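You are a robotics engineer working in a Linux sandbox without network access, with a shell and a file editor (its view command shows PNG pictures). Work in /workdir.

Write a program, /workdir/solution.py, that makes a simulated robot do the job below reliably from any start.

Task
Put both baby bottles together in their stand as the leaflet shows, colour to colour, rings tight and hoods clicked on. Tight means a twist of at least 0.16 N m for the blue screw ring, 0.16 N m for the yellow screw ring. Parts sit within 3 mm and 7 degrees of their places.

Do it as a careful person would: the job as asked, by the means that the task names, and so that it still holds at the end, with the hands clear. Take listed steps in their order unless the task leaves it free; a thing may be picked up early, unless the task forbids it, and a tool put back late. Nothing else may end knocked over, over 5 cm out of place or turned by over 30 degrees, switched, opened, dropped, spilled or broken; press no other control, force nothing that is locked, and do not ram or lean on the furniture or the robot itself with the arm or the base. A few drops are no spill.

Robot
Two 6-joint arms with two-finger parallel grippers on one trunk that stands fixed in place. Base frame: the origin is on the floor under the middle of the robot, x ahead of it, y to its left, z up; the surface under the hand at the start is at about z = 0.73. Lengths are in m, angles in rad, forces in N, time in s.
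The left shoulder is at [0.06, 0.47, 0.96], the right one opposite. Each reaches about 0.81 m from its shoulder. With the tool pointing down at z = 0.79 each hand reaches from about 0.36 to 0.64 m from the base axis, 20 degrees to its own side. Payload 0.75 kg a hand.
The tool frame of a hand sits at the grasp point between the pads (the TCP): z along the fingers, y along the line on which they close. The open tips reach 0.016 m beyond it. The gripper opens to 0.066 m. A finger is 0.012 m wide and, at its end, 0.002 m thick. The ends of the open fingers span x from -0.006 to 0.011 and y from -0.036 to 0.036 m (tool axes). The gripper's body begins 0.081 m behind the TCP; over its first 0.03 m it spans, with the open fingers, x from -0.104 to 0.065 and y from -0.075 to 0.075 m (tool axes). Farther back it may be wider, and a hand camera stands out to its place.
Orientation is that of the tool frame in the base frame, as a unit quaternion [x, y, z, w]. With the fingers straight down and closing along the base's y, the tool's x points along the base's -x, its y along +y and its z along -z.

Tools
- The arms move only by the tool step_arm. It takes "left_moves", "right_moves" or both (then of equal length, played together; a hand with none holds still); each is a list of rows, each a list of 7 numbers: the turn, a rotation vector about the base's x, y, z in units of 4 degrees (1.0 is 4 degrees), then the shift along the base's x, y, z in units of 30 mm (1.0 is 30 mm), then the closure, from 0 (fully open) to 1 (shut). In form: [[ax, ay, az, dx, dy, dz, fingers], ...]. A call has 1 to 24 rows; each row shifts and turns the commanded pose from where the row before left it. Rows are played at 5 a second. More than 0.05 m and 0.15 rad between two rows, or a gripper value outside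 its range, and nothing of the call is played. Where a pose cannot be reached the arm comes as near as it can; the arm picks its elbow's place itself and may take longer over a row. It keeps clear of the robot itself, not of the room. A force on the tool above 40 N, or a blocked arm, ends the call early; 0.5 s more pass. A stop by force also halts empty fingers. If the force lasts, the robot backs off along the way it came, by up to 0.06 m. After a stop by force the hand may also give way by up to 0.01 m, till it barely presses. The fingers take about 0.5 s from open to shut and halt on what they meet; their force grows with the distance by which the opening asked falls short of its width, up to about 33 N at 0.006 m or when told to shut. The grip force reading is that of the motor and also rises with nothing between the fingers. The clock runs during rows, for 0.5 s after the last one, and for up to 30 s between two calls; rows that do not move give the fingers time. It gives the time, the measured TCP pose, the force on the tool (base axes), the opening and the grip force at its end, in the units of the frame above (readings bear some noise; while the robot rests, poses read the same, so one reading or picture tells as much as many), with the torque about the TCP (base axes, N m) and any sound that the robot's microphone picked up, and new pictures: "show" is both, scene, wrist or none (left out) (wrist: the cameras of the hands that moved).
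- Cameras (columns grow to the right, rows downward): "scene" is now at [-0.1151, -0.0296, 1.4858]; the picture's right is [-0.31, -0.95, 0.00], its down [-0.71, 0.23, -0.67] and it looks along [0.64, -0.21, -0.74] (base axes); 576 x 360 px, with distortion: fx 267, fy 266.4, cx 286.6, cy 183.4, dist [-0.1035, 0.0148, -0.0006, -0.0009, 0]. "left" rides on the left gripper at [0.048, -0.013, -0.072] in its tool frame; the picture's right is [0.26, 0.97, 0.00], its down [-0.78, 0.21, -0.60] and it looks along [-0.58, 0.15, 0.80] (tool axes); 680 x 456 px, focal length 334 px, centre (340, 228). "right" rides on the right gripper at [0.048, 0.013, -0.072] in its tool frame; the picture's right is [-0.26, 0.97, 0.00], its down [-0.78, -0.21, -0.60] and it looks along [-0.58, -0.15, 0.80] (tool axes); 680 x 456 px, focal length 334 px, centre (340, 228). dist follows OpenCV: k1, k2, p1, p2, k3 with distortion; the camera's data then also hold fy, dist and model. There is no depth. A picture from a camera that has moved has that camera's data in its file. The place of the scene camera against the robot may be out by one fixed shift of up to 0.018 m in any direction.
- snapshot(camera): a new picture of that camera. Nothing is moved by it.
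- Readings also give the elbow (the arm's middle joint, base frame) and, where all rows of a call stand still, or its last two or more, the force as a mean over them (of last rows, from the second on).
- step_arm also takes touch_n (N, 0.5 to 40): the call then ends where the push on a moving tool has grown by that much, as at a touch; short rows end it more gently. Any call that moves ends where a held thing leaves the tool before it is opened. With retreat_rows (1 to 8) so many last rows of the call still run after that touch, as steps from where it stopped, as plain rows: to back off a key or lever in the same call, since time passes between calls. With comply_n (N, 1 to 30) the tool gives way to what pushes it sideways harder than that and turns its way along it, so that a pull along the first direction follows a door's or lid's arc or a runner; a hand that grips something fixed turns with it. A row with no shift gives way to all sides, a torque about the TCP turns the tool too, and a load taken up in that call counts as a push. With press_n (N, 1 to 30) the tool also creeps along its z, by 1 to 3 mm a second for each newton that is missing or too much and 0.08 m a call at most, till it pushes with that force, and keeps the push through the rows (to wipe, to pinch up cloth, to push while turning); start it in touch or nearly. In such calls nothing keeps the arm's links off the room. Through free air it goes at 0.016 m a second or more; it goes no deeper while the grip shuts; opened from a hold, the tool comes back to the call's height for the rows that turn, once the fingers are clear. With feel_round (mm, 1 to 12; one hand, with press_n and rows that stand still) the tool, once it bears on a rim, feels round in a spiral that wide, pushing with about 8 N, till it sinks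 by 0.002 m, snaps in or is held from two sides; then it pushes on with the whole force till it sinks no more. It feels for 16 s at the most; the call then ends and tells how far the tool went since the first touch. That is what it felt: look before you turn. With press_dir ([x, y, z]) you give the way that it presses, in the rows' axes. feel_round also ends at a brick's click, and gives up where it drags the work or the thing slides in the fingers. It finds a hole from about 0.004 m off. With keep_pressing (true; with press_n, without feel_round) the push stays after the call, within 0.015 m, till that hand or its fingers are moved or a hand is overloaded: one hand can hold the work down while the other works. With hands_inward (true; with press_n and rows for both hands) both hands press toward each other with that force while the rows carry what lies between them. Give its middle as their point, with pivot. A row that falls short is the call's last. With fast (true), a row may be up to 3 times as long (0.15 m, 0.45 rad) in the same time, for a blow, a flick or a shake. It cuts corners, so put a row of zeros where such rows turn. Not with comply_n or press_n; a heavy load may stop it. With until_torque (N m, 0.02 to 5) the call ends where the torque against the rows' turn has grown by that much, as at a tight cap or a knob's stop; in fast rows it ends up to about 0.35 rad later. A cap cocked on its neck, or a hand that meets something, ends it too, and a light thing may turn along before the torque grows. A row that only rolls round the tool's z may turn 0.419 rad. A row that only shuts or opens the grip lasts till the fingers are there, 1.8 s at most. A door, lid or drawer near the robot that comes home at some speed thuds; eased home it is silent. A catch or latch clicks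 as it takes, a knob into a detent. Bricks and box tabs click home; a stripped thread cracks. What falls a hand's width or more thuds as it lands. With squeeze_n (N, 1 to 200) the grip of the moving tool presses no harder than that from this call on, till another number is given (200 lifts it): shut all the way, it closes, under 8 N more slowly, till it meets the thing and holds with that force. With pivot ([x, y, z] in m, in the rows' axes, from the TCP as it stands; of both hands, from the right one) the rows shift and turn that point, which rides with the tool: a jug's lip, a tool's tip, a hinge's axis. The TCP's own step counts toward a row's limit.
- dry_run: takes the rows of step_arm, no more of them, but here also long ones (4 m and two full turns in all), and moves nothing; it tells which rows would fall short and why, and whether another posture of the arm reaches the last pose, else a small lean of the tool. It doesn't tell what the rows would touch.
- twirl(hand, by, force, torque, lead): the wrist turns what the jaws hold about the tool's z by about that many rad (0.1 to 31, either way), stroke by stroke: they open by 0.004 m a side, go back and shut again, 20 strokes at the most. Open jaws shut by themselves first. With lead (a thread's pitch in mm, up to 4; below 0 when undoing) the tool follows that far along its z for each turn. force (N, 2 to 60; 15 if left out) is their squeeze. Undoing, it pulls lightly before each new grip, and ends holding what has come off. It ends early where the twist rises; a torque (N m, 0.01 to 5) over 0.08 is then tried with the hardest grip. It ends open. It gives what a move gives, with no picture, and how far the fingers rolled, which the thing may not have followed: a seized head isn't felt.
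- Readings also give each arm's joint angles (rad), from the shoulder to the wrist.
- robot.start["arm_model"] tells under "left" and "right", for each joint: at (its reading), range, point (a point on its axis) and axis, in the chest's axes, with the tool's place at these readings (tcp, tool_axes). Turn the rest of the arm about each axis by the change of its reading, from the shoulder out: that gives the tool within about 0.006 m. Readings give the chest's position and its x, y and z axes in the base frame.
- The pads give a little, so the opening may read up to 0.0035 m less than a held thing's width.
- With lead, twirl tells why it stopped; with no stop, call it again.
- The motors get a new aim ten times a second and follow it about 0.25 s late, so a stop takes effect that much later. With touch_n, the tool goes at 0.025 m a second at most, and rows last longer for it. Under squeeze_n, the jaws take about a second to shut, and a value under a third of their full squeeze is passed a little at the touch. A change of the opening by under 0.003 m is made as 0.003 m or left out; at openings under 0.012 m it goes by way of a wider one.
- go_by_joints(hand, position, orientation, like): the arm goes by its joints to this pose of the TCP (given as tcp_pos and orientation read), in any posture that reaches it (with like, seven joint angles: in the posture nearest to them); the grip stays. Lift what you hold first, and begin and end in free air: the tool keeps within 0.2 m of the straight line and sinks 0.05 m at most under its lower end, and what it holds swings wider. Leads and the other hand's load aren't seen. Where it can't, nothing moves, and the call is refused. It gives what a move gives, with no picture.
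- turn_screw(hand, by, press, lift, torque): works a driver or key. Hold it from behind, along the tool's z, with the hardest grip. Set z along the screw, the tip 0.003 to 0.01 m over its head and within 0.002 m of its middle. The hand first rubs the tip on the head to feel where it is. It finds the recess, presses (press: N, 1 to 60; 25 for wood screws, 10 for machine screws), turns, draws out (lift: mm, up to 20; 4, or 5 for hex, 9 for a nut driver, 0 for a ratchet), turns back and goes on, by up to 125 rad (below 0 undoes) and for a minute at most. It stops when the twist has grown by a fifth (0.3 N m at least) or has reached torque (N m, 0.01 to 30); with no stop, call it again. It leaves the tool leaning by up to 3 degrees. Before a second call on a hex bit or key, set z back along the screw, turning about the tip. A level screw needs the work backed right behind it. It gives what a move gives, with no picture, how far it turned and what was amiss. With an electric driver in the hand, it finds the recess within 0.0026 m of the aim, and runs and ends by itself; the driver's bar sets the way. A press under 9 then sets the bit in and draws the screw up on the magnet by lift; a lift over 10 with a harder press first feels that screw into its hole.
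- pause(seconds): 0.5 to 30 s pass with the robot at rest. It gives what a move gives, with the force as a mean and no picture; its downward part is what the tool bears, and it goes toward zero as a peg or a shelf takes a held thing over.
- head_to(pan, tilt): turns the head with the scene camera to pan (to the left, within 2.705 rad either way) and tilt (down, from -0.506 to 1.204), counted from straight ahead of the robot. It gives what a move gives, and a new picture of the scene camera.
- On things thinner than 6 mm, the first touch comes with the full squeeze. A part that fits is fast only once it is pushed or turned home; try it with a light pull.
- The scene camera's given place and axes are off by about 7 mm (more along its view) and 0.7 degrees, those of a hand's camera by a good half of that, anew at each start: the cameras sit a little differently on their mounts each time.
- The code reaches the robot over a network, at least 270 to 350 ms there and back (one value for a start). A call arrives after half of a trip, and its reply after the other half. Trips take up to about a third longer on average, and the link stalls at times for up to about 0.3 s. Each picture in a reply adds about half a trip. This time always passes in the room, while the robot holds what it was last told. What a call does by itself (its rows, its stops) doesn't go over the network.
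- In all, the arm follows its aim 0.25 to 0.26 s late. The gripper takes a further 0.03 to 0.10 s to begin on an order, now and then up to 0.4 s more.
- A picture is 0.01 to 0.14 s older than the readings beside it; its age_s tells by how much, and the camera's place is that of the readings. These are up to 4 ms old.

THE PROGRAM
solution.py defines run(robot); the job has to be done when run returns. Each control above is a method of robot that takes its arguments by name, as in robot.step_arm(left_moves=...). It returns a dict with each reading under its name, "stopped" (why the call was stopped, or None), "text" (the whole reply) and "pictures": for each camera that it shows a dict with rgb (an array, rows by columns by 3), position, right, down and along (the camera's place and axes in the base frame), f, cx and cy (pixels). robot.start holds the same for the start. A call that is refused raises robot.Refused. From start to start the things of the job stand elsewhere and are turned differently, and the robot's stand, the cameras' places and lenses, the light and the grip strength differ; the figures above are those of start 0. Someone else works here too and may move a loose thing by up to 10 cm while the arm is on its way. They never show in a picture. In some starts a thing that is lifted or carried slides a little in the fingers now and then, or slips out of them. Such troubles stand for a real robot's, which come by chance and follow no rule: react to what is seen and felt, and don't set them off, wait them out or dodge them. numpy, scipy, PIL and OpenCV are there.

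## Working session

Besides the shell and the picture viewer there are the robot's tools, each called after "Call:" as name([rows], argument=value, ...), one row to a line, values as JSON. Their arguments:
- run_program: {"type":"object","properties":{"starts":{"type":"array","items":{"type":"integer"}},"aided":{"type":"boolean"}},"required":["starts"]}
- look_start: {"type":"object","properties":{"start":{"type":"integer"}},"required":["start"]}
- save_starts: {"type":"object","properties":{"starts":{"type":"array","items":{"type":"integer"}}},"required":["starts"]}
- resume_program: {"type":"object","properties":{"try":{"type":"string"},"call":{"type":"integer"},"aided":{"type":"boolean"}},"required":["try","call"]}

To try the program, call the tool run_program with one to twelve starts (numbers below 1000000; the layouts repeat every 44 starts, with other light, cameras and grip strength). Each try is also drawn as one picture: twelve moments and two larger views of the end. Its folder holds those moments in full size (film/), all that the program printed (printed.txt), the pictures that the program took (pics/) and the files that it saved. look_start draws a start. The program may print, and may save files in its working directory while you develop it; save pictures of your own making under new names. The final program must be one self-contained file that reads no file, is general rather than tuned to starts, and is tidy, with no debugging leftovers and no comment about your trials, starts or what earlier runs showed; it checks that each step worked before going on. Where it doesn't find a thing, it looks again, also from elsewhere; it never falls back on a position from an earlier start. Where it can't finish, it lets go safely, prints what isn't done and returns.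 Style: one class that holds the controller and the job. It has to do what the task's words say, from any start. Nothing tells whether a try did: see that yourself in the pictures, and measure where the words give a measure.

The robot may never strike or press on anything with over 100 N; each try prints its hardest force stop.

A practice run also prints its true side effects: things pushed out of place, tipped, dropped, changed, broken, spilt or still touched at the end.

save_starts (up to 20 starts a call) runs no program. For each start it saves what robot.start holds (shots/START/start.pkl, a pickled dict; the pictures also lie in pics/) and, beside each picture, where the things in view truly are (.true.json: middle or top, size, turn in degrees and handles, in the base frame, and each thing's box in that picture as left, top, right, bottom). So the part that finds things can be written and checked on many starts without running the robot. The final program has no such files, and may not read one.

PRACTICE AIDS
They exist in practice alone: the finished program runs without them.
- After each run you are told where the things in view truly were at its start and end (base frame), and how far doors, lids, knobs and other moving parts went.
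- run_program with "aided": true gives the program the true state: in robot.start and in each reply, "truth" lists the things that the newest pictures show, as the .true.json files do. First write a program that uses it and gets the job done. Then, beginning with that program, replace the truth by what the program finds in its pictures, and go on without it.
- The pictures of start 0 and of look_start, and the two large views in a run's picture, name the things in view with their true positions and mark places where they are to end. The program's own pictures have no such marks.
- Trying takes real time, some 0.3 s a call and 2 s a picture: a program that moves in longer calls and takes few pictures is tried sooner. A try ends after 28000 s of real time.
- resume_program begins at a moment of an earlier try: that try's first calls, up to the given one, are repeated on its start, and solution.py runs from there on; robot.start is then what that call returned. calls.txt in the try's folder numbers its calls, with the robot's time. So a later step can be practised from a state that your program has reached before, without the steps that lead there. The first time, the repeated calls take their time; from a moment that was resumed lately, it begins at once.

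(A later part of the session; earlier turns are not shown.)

```bash
cd /workdir; wc -l dev/p1.py dev/p2.py dev/p3.py; cat dev/p3.py
```

```text
  498 dev/p1.py
  464 dev/p2.py
  581 dev/p3.py
 1543 total

    def confirms(self, view, thing):
        """Whether the picture shows the thing in its place, or can't show it."""
        match = match_edges(view, thing, self.things, 4)
        self.note(f"      confirm {thing.name} {match and (match.confirmed, match.expected)}")  #D
        return match is None or match.expected < 15 or match.confirmed > 0.45 * match.expected

    def find_stand(self, views, anywhere=False):
        """Fits the stand with all that stands in it, then each bottle in its socket; tells whether it was found."""
        stand, things = self.stand, self.things
        whole = make_thing("stand", "white", np.r_[stand.p[:2], BOARD_Z], stand.R)
        whole.pieces[1:1] = [(shape, shade, offset + SOCKET_AT[colour])
                             for colour, stack in self.stacks.items() for shape, shade, offset in stack.pieces]
        self.things = [self.board] + self.others(stand, *self.stacks.values(), *(arm.load for arm in self.arms.values()))
        share = self.refine(whole, views, [0.006, 0.006, 0.0005], 0.002)
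        found = share > 0.58 or anywhere and self.search(whole, views, 0.55)
        self.things = things
        self.note(f"      stand {share:.2f} {found} moved {np.round((whole.p - stand.p) * 1000, 1)} yaw {np.degrees(turn_of(whole.R)[2]):.1f}")  #D
        if found:
            stand.p, stand.R = whole.p, about_z(turn_of(whole.R)[2])
            for colour, stack in self.stacks.items():
                stack.p, stack.R = stand.p + stand.R @ SOCKET_AT[colour], np.eye(3)
                set_prior(stack, [0.0008, 0.0008, 0.0002], 0.001)
                self.fit(views, [stack], spans=(5, 3, 2))
        self.sketch(views[0], "stand")  #D
        self.sketch(views[-1], "stand")  #D
        return found

    def check_stand(self, views):
        if not self.find_stand(views):
            raise RuntimeError("the stand isn't where it was")

    def review(self):
        """Checks from the head that all things are where they were, and looks for those that aren't."""
        for hand in self.arms:
            self.park(hand)
        scene = self.scene_view()
        for part in self.loose:
            if self.knows(part) and not self.confirms(scene, part):
                self.forget(part)
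        if not self.confirms(scene, self.stand):
            self.find_stand([scene], anywhere=True)
            self.check_stand(self.study(self.stand.p))
        missing = [part for part in self.loose if not self.knows(part)]
        self.search_missing([scene])
        self.note(f"   missing {[part.name for part in missing]}") if missing else None  #D
        for part in missing:
            self.forget(part)
        for part in missing:
            if not self.knows(part):
                self.search_missing(self.study(np.r_[middle_of(part)[:2], BOARD_Z + 0.02]))

    def study(self, p, count=3):
        """Pictures of a place from several sides, by the nearer hand."""
        return self.look_around(min(self.arms, key=lambda hand: np.linalg.norm(SHOULDER[hand] - p)), [p] * count)

    def hunt(self, part, colour):
        """Looks for a missing part in its seat, then all over the table; tells whether it is in its seat."""
        if self.on_seat(part, colour, self.study(self.seat(part, colour))):
            return True
        for place in [np.array([x, y, BOARD_Z]) for y in (-0.1, -0.32, 0.12, -0.55, 0.35) for x in (0.28, 0.54)]:
            if not self.knows(part):
                self.search_missing(self.study(place, 2))
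        if not self.knows(part):
            raise RuntimeError(f"the {part.name} wasn't found")
        return False

    # Planning

    def seat(self, part, colour):
        foot = self.stacks[colour].p if colour in self.stacks else self.stand.p + self.stand.R @ SOCKET_AT[colour]
        return foot + PARTS[part.kind].seat * UP

    def part_for(self, kind, colour):
        parts = [part for part in self.loose if part.kind == kind and part.colour in (colour, "tan")]
        return max(parts, key=lambda part: (self.knows(part), part.p @ self.stand.R @ SOCKET_AT[colour]))

    def grips(self, part):
        """Each hand, grasp and hold for a part; from its foot's side the fingers can take it only where it is widest."""
        return [(hand, grasp_of(hold, lean), hold) for hand in self.arms for hold in map(HOLDS.get, PARTS[part.kind].holds)
                for lean in LEANS if abs(lean) < 1.5 or hold.width > 2 * part.shape.radius - 0.001]

    def held_grip(self, hand):
        """The grip that a hand has; fingers that came lower than planned are no reason to reject a place."""
        arm = self.arms[hand]
        return hand, raised(arm.grasp, max(0, arm.taken_at - arm.grasp[0][2])), arm.hold

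    def efforts(self, grips, frame, obstacles):
        """For each grip of a part that has this pose, the least effort, and the pose spun about its axis for that."""
        costs, frames = np.full(len(grips), 3.0), [None] * len(grips)
        for turned in (spun(frame, spin) for spin in SPINS):
            for i, (hand, grasp, hold) in enumerate(grips):
                if turned[1][2] @ grasp[1][:, 2] < -0.2:
                    cost = hold.bother + self.effort(hand, compose(turned, grasp), 0.085, obstacles, costs[i] - hold.bother)
                    if cost < costs[i]:
                        costs[i], frames[i] = cost, turned
        return np.where(costs < 3, costs, np.inf), frames

    def foresee(self, part):
        """What will stand in the way when it is this part's turn."""
        kinds = list(PARTS)[:list(PARTS).index(part.kind) + 1]
        towers = [make_thing("bottle", colour, self.stand.p + self.stand.R @ at) for colour, at in SOCKET_AT.items()]
        for tower in towers:
            tower.pieces = [(SHAPES[kind], tower.colour, PARTS[kind].seat * UP) for kind in kinds]
        return towers + [thing for thing in self.others(part) if thing.kind not in kinds[:-1]]

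    def hemmed_in(self, part):
        """Whether a part can be gripped much better now than at its turn."""
        if part.shifted > 1 or not self.knows(part):
            return False
        now, later = (min(self.efforts(self.grips(part), (part.p, part.R), obstacles)[0])
                      for obstacles in (self.others(part), self.foresee(part)))
        return later > max(0.65, now + 0.2)

    def spots(self, part, lying):
        """Poses on free parts of the board, near both arms, in which to set a part down."""
        grid = [self.board.p + self.board.R @ (x, y, BOARD_Z - TABLE_Z) for x in np.linspace(-0.115, 0.115, 13)
                for y in np.linspace(-0.245, 0.245, 25)]
        room = [min(distance_to(thing, np.array([p + 0.005 * UP])) for thing in self.others(part)) for p in grid]
        remote = [max(np.linalg.norm((p - shoulder)[:2]) for shoulder in SHOULDER.values()) for p in grid]
        order = np.argsort(np.array(remote) - 2 * np.minimum(room, 0.09))
        frames = []
        for i in order:
            if len(frames) < 18 and room[i] > 0.046 and all(np.linalg.norm(grid[i] - p) > 0.035 for p, _ in frames):
                frames.append((np.r_[grid[i][:2], BOARD_Z], np.eye(3)))
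        for i in [i for i in order if lying and room[i] > 0.04 + part.shape.height / 2][:8:4]:
            for axes in (about_z(a) @ about_y(tilt) for tilt in PARTS[part.kind].rests if tilt < 3 for a in SPINS[::2]):
                foot = grid[i][:2] - axes[:2, 2] * part.shape.height / 2
                frames.append((np.r_[foot, BOARD_Z - (part.shape.hull @ axes[2]).min()], axes))
        return frames

    def plan(self, part, colour, early, holder=None):
        """The next move: a grip, the part's pose as it is picked up or put down, and whether that is its seat.

        A part goes by way of the board where no single grip serves well, or where it is too early for its seat."""
        grips, seat = self.grips(part), self.seat(part, colour)
        count, around_seat = len(grips), self.others(part, self.stacks.get(colour))
        if holder:
            first = np.r_[np.full(count, np.inf), 0]
            grips.append(self.held_grip(holder))
        else:
            first, starts = self.efforts(grips, (part.p, part.R), around_seat if part.p[2] > 0.8 else self.others(part))
        onward, ends = self.efforts(grips, (seat, np.eye(3)), around_seat)
        onward[[hold.bother > 0 for _, _, hold in grips]] = np.inf
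        rest = onward + (np.inf if early else 0)
        if min(first + rest) > RELAY_EFFORT + 0.6:
            lying = not any(cost < 1.5 and tilt_of(grasp[1]) > 2.1 for cost, (_, grasp, _) in zip(first, grips))
            obstacles = self.others(part) + (self.foresee(part)[:2] if early else [])
            tables = [self.efforts(grips, spot, obstacles) for spot in self.spots(part, lying)]
            for costs, frames in tables * 2:
                detour = costs + RELAY_EFFORT + min((costs + onward)[:count])
                ends = [new if better else old for new, old, better in zip(frames, ends, detour < rest)]
                rest, onward = np.minimum(rest, detour), np.minimum(onward, detour)
        i = np.argmin(first + rest)
        if first[i] + rest[i] == np.inf:
            raise RuntimeError(f"no grip brings the {part.name} to its place")
        self.note(f"   plan {part.name}->{colour} {grips[i][0]} lean {np.pi - tilt_of(grips[i][1][1]):.2f} low {grips[i][2].low} cost {first[i]:.2f}+{rest[i]:.2f} from {np.round(part.p, 3)} to {np.round(ends[i][0], 3)} tilt {tilt_of(ends[i][1]):.2f} early {early}")  #D
        return grips[i], (ends if holder else starts)[i], ends[i][0] is seat

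    def plan_stroke(self, stack):
        """The hand, the grasp and the run of headings that turn a ring farthest with the least lean."""
        strokes = []
        for hand in self.arms:
            spins = bearing(hand, stack.p) + np.radians(np.arange(13, -14, -1) * ROW_TURN)
            for lean in np.arange(0, 0.85, 0.1):
                grasp = grasp_of(HOLDS["collar"], lean)
                costs = np.array([self.effort(hand, compose((stack.p + RING_HOME * UP, about_z(spin)), grasp), 0.04,
                                              self.others(stack), lean ** 2 + 0.55) for spin in spins])
                able = np.flatnonzero(costs < np.inf)
                for run in np.split(able, np.flatnonzero(np.diff(able) > 1) + 1):
                    if len(run) > 6:
                        strokes.append((2 * lean ** 2 + 7 / len(run), hand, grasp, spins[run]))
        if not strokes:
            raise RuntimeError("no hand can turn the ring")
        return min(strokes, key=lambda stroke: stroke[0])[1:]

    # Handling

    def lower(self, hand, pose, height, beyond=0.0, lag=0.0047):
        """Comes down to a pose from that far above it in short stages; tells whether the hand kept up within the lag."""
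        stages = [raised(pose, h) for h in np.linspace(height, 0.002, 2 + int(height / 0.014))]
        for above, below in zip(stages, stages[1:]):
            self.follow(hand, self.line(hand, below, 0.003, above))
            miss = self.trim(hand, below, gain=0)
            self.note(f"      lower {(below[0][2] - pose[0][2]) * 1000:.0f} miss {np.round(miss * 1000, 1)} F {self.reading[hand + '_ft_force']} w {self.reading[hand + '_gripper_width']}")  #D
            if miss[2] < -lag:
                return False
            self.trim(hand, below, gain=0.6 if miss[2] > -0.55 * lag else 0)
        self.follow(hand, self.line(hand, raised(pose, -beyond), 0.003, stages[-1]), rest=1)
        self.note(f"      lowered miss {np.round((pose[0] - self.tool(hand)[0]) * 1000, 1)} F {self.reading[hand + '_ft_force']} w {self.reading[hand + '_gripper_width']}")  #D
        return True

    def rise(self, hand, height):
        self.follow(hand, self.line(hand, raised(self.tool(hand), height), 0.008), rest=1)

    def let_go(self, hand):
        """Takes the weight off the hand, opens it and lifts it clear of what it held."""
        arm, tool = self.arms[hand], self.tool(hand)
        part, arm.load = arm.load, None
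        self.follow(hand, self.line(hand, tool))
        self.grip(hand, 0.0)
        if part:
            (part.p, part.R), part.squash = compose(tool, invert(arm.grasp)), np.ones(3)
            self.rise(hand, highest(part) + 0.04 - tool[0][2])

    def holds(self, hand):
        return self.reading[hand + "_gripper_width"] > 0.3 * self.arms[hand].hold.width

    def inspect(self, hand):
        """Measures how the held part sits in the fingers; gives the picture."""
        arm, view = self.arms[hand], self.hand_view(hand)
        part, kind, tool = arm.load, PARTS[arm.load.kind], self.tool(hand, view.q)
        if not self.holds(hand):
            raise RuntimeError(f"the {part.name} slipped out of the fingers")
        if part.kind in SOFT:
            dent = max(0, arm.hold.width - self.reading[hand + "_gripper_width"] - 0.0004)
            part.squash[1] = 1 - min(dent, 0.006) / HOLDS[kind.holds[0]].width
        share = 0.0
        for slide, swing in ((0, 0), (0.005, 0), (0, 2.5), (0, -2.5), (0.01, 0), (0.016, 0), (0.023, 0)):
            if share < 0.8:
                part.p, part.R = raised(compose((tool[0], tool[1] @ about_y(swing * kind.sway)), invert(arm.grasp)), -slide)
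                fitted = self.refine(part, [view], [0.003, 0.0005, 0.003], [0.004, kind.sway])
                if not share or fitted > share + 0.05:
                    share, best = fitted, (part.p, part.R)
        part.p, part.R = best
        self.note(f"      held {share:.2f} w {self.reading[hand + '_gripper_width']} foot {np.round(invert(arm.grasp)[0] * 1000, 1)} -> {np.round(compose(invert(tool), (part.p, part.R))[0] * 1000, 1)} axis {np.round(arm.grasp[1][2], 3)} -> {np.round(tool[1].T @ part.R[:, 2], 3)}")  #D
        self.sketch(view, "held", part)  #D
        if share < 0.58:
            raise RuntimeError(f"the {part.name} isn't seen clearly in the fingers")
        arm.grasp, view.held = compose(invert((part.p, part.R)), tool), [SimpleNamespace(**vars(part))]
        return view

    def check_hold(self, hand):
        arm = self.arms[hand]
        if arm.grasp[0][2] - arm.taken_at > PARTS[arm.load.kind].slack:
            raise RuntimeError(f"the {arm.load.name} slid in the fingers")

    def confirm_near(self, thing, views):
        """Corrects the pose of a thing that should be about where it was."""
        before, flat = (thing.p, thing.R), tilt_of(thing.R) < 0.03
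        share = self.refine(thing, views, [0.005, 0.005, 0.0005] if flat else 0.004, 0.002 if flat else 0.05)
        self.note(f"      near {thing.name} {share:.2f} moved {np.round((thing.p - before[0]) * 1000, 1)}")  #D
        self.sketch(views[-1], "near")  #D
        if share < 0.5:
            thing.p, thing.R = before
            raise RuntimeError(f"the {thing.name} isn't where it was")

    def close_on(self, hand, hold, pose, axis, tries):
        """Shuts the fingers, again a little up or down the axis while they catch the wrong width."""
< truncated lines 255-311 >
... well."""
        arm = self.arms[hand]
        part, kind, self.sounds, aside = arm.load, PARTS[arm.load.kind], "", 0

        def pose(height):
            return compose((self.seat(part, colour) + aside + height * UP, axes), arm.grasp)

        def lined_up(height, within, tilt):
            miss = part.p - self.seat(part, colour) - aside - height * UP
            self.note(f"      lined up {height} {np.round(miss * 1000, 1)} tilt {tilt_of(part.R):.3f} {self.true_offset(part, colour)}")  #D
            return np.linalg.norm(miss[:2]) < within and abs(miss[2]) < 0.0033 and tilt_of(part.R) < tilt

        def hover(height, within):
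            self.settle(hand, pose(height), invert(arm.grasp)[0], within)
            views.append(self.inspect(hand))
            return self.find_stand(views[-4:])

        views = self.look_beside(hand, pose(kind.clear))
        self.check_hold(hand)
        seen = self.find_stand(views)
        self.travel(hand, pose(kind.clear + 0.024))
        if not hover(kind.clear, 0.004) and not seen:
            self.check_stand(views[-1:])
        for nudge in (0, 0, 0.0012, -0.0012)[:kind.tries]:
            aside = nudge * unit(np.cross(pose(0)[1][:, 1], UP))
            for _ in range(3):
                hover(kind.gap, kind.within)
                if lined_up(kind.gap, 1.5 * kind.within, 0.05):
                    break
            if self.lower(hand, pose(0), kind.gap, 0.0015) and self.inspect(hand) and lined_up(0, 0.005, 0.12):
                self.let_go(hand)
                return self.on_seat(part, colour, [self.hand_view(hand)]) or self.on_seat(part, colour, self.study(part.p))
            self.rise(hand, 0.012)
            views.clear()
        self.rise(hand, kind.clear)
        raise RuntimeError(f"the {part.name} didn't go into its seat")

    def on_seat(self, part, colour, views):
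        """Whether the pictures show the part in its seat; if so, it joins that bottle."""
        self.forget(part)
        self.things.append(part)
        part.p, part.R = self.seat(part, colour), np.eye(3)
        self.find_stand(views)
        part.p = seat = self.seat(part, colour)
        share = self.refine(part, views, 0.0015, 0.05)
        miss = part.p - seat
        self.note(f"   on seat {share:.2f} {np.round(miss * 1000, 1)} tilt {tilt_of(part.R):.3f} {self.true_offset(part, colour)}")  #D
        self.sketch(views[0], "seat")  #D
        if share < 0.65 or np.linalg.norm(miss[:2]) > 0.0028 or abs(miss[2]) > 0.003 or tilt_of(part.R) > 0.07:
            self.forget(part)
            if len(views) > 1:
                self.search_askew(part, seat, views)
            return False
        self.loose = [other for other in self.loose if other is not part]
        if part.kind == "bottle":
            part.p, part.R = np.r_[middle_of(part)[:2], BOARD_Z + SOCKET_AT[colour][2]], np.eye(3)
            self.stacks[colour] = part
        else:
            self.stacks[colour].pieces.append((part.shape, part.colour, PARTS[part.kind].seat * UP))
            self.forget(part)
        return True

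    def search_askew(self, part, seat, views):
        """Looks for a part that hangs crooked on its seat."""
        fits = []
        for axes in [np.eye(3)] + [about_z(a) @ about_y(tilt) for tilt in (0.3, 0.65, 1.0) for a in SPINS[::3]]:
            part.p, part.R = seat + 0.01 * (UP - axes[:, 2]) + 0.003 * UP, axes
            set_prior(part, 0.008, 0.25)
            fits.append((*self.fit(views, [part], (0.015,), (12, 8, 5, 3, 2)), part.p, part.R))
        share, part.p, part.R = max(fits, key=lambda fit: fit[0])
        self.note(f"   askew {share:.2f} {np.round((part.p - seat) * 1000, 1)} tilt {tilt_of(part.R):.3f}")  #D
        if share > 0.6:
            self.things.append(part)

    # The steps

    def next_part(self, kind, colour):
        """The part to handle now, its bottle's colour, and whether it is only to be moved out of a tight corner."""
        queue = [(self.part_for(*step), step[1], step != (kind, colour)) for step in ORDER[ORDER.index((kind, colour)):]]
        return next((entry for entry in queue if entry[0].kind != kind and self.hemmed_in(entry[0])), queue[0])

    def mount(self, kind, colour):
        """Brings a part to its seat; first moves aside the parts that would be out of reach later."""
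        for _ in range(8):
            self.review()
            for part in self.loose:
                if part.kind == kind and part.colour in (colour, "tan") and not self.knows(part) and self.hunt(part, colour):
                    return
            part, bottle, early = self.next_part(kind, colour)
            part.shifted += early
            if (tilt_of(part.R) > 0.03 or self.near_edge(part.p)) and self.locate(part, self.study(middle_of(part))) < 0.55:
                self.forget(part)
                continue
            (hand, grasp, hold), (part.p, part.R), _ = self.plan(part, bottle, early)
            self.make_way_for(hand)
            self.pick(part, hand, grasp, hold)
            _, frame, seated = self.plan(part, bottle, early, hand)
            if not seated:
                self.set_aside(hand, frame)
                part.shifted += early
            elif self.deliver(hand, colour, frame[1]):
                return
        raise RuntimeError(f"the {colour} bottle's {kind} isn't in its place")

    def ring_is_down(self, stack, views):
        self.check_stand(views)
        shape, colour, offset = stack.pieces.pop()
        ring = make_thing("ring", colour, stack.p + offset)
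        share = self.refine(ring, views, [0.0005, 0.0005, 0.002], 0.002)
        stack.pieces.append((shape, colour, offset))
        self.note(f"   ring {share:.2f} height {offset[2] * 1000:.1f} -> {(ring.p[2] - stack.p[2]) * 1000:.1f} {self.true_ring(colour)}")  #D
        return share < 0.55 or ring.p[2] - stack.p[2] < RING_HOME + 0.0042

    @staticmethod
    def feel_thread(thread, by, push, twist):
        """Keeps count of a ring's turn and sets the way to turn it; tells whether it is tight.

        A ring stalls where the twist nears what the bottle's foot can hold under that push. If it stays so well before
        the thread's end, it has jammed: it is backed off and run down afresh."""
        if thread.way > 0 and thread.turned < FLANGE_FROM and not thread.stalls:
            thread.running.append(twist)
        thread.twist = thread.way * twist - np.median(thread.running)
        stalled = thread.twist > np.clip(0.0075 * push - 0.05, 0.05, 1.1 * TWIST)
        thread.turned += thread.way * (by - stalled * (by if thread.stalls else ROW_TURN))
        thread.stalls = stalled * (thread.stalls + 1)
        if thread.way < 0 and thread.stalls > 15:
            thread.way, thread.seat_from = 1, 0
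        elif thread.way < 0 and thread.turned < thread.back_to:
            thread.way = 1
        elif thread.way > 0 and thread.stalls > 2 and thread.twist > 1.1 * TWIST:
            if thread.turned > thread.seat_from:
                return True
            print(f"The ring jams after {thread.turned:.0f} degrees and is backed off.")
            thread.way, thread.stalls, thread.jams = -1, 0, thread.jams + 1
            thread.back_to = min(FEEL_FROM - 20 * thread.jams, thread.turned - 120)
            thread.seat_from -= 12 * thread.jams
        return False

    def stroke(self, hand, thread, pose, at, last):
        """Turns the gripped ring from one heading toward the first or the last, near home bit by bit.

        Gives the heading at which it ended and whether the ring is tight."""
        way, end, surplus, press, tight = thread.way, last if thread.way > 0 else 0, 5.0, 0.0, False
        thread.turned -= 2 * way  # Lost in the pads.
        path = [self.joints_for(hand, pose(at, thread.turned, -0.0015))]
        while at != end and thread.way == way and not tight:
            free = int((FEEL_FROM - thread.turned) / ROW_TURN) if way > 0 and not thread.stalls else 0
            rows = np.arange(1, 1 + min(max(2, free), abs(end - at)))
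            turned = thread.turned + way * rows * ROW_TURN
            wanted = min(np.interp(turned[-1], *PUSH_BY_TURN) + 6 * thread.stalls, 27 + thread.stalls, MOST_FORCE)
            shares = np.r_[[] if press else [0.3, 0.6, 0.9], np.ones(len(rows))]
            path = ([] if press else path * 3) + [self.joints_for(hand, pose(at + way * row, angle, -0.0015))
                                                  for row, angle in zip(rows, turned)]
            at, press = at + way * len(rows), np.clip(wanted - surplus, 3, max(press + 6, 18))
            self.follow(hand, path, press=press * shares)
            force, torque = self.reading[hand + "_ft_force"], self.reading[hand + "_ft_torque"]
            surplus += 0.6 * (max(force[2], np.linalg.norm(force) - MOST_FORCE + wanted) - press - surplus)
            tight = self.feel_thread(thread, len(rows) * ROW_TURN, force[2], torque[2])
            self.note(f"      turn {way * len(rows)} F {force} T {torque} want {wanted:.0f} press {press:.0f} count {thread.turned:.0f} rise {thread.twist:.2f} stalls {thread.stalls}")  #D
        self.follow(hand, path[-1:] * 3, press=press * np.array([2, 1, 0]) / 3)
        return at, tight

    def tighten(self, colour):
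        """Screws a ring down stroke by stroke, always about the same axis, so that the stand doesn't wander."""
        self.review()
        stack, thread = self.stacks[colour], self.threads[colour]
        hand, grasp, spins = self.plan_stroke(stack)
        self.note(f"   stroke {hand} lean {np.pi - tilt_of(grasp[1]):.2f} spins {spins[0]:.2f} {spins[-1]:.2f}")  #D

        def pose(heading, turned, above=0.0):
            return compose((foot + (ring_height(turned) + above) * UP, about_z(spins[heading])), grasp)

        foot, last = stack.p, len(spins) - 1
        self.make_way_for(hand)
        self.check_stand(self.look_beside(hand, pose(last // 2, SEAT_FROM, 0.06)))
        foot, at, tight = stack.p, 4, False
        self.travel(hand, pose(at, thread.turned, 0.05))
        self.settle(hand, pose(at, thread.turned, 0.024), within=0.004)
        while not tight and thread.turned < SEAT_FROM + 500:
            first = 0 if thread.way > 0 else last
            headings = range(at, -1, -1) if thread.way > 0 else range(at, last + 1)
            self.follow(hand, [self.joints_for(hand, pose(heading, thread.turned, 0.024)) for heading in headings])
            self.check_stand([self.hand_view(hand)])
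            self.note(f"   count {thread.turned:.0f} off {np.round((stack.p - foot) * 1000, 1)} {self.true_ring(colour)}")  #D
            if np.linalg.norm((stack.p - foot)[:2]) > 0.004:
                foot = stack.p
            self.settle(hand, pose(first, thread.turned), within=0.0012, level=0.0016)
            self.close_on(hand, HOLDS["collar"], pose(first, thread.turned), UP, 3)
            at, tight = self.stroke(hand, thread, pose, first, last)
            stack.pieces[-1] = (*stack.pieces[-1][:2], ring_height(thread.turned) * UP)
            self.grip(hand, 0.0)
            self.rise(hand, 0.055 if tight else 0.02)
        if not (tight and self.ring_is_down(stack, [self.hand_view(hand)])):
            raise RuntimeError(f"the {colour} ring isn't tight")
        print(f"The {colour} ring is tight after {thread.turned:.0f} degrees, with {thread.twist:.2f} N m more twist than it ran with.")

    def click(self, colour):
        """Presses on a hood's top with the shut fingers till it is heard to snap."""
        self.review()
        stack = self.stacks[colour]
        grips = [(hand, grasp_of(HOLDS["top"], lean), HOLDS["top"]) for hand in self.arms for lean in np.arange(0, 0.85, 0.1)]
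        costs, frames = self.efforts(grips, (stack.p + stack.pieces[-1][2], np.eye(3)), self.others(stack))
        if min(costs) == np.inf:
            raise RuntimeError(f"no hand can press the {colour} hood")
        (hand, grasp, _), (_, axes) = grips[np.argmin(costs)], frames[np.argmin(costs)]
        self.make_way_for(hand)
        self.travel(hand, raised(compose((stack.p + stack.pieces[-1][2], axes), grasp), 0.035))
        self.check_stand([self.hand_view(hand)])
        pose = compose((stack.p + stack.pieces[-1][2], axes), grasp)
        self.grip(hand, 1.0, squeeze_n=200)
        self.settle(hand, raised(pose, 0.008))
        self.lower(hand, pose, 0.008)
        q, force = self.joints_for(hand, pose), 0.0
        while "snap" not in self.sounds and force < 36:
            force += 6
            self.follow(hand, [q] * 3, press=force - np.array([4, 2, 0]))
            self.note(f"      press {force} F {self.reading[hand + '_ft_force']} p {np.round((self.tool(hand)[0] - pose[0]) * 1000, 1)}")  #D
        self.follow(hand, [q] * 4, press=force * np.arange(3, -1, -1) / 4)
        self.rise(hand, 0.04)
        self.grip(hand, 0.0)
        if "snap" not in self.sounds:
            raise RuntimeError(f"the {colour} hood didn't click")
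        self.check_stand([self.hand_view(hand)])

    # The job

    def back_off(self):
        """Sets down what the hands carry, opens them and takes them out of the way."""
        for hand, arm in self.arms.items():
            if arm.load and not self.holds(hand):
                arm.load.squash = np.ones(3)
                self.forget(arm.load)
                arm.load = None
            if arm.load:
                self.unload(hand)
            elif arm.closure:
                self.let_go(hand)
        for hand in self.arms:
            self.park(hand)

    def attempt(self, step, *arguments):
        for failures in range(8):
            try:
                if failures:
                    self.back_off()
                return step(*arguments)
            except (RuntimeError, self.robot.Refused) as trouble:
                print(f"Trouble: {trouble}")
                self.note(f"  !! {trouble} t={self.reading['t']} calls={self.calls}")  #D
        raise RuntimeError("it failed again and again")

    def run(self):
        steps = [("look at the table", self.survey)]
        for kind, colour in ORDER:
            steps.append((f"put the {kind} for the {colour} socket in place", self.mount, kind, colour))
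            if kind == "ring":
                steps.append((f"tighten the {colour} ring", self.tighten, colour))
            if kind == "hood":
                steps.append((f"click the {colour} hood on", self.click, colour))
        try:
            while steps:
                self.checkpoint(steps)  #D
                self.attempt(*steps[0][1:])
                steps.pop(0)
        except RuntimeError:
            print("Not done: " + "; ".join(step[0] for step in steps))
        try:
            self.attempt(self.back_off)
        except RuntimeError:
            print("Not done: clear the hands")
        if not steps:
            print("Both bottles are together in the stand.")


def run(robot):
    BottleJob(robot).run()
```

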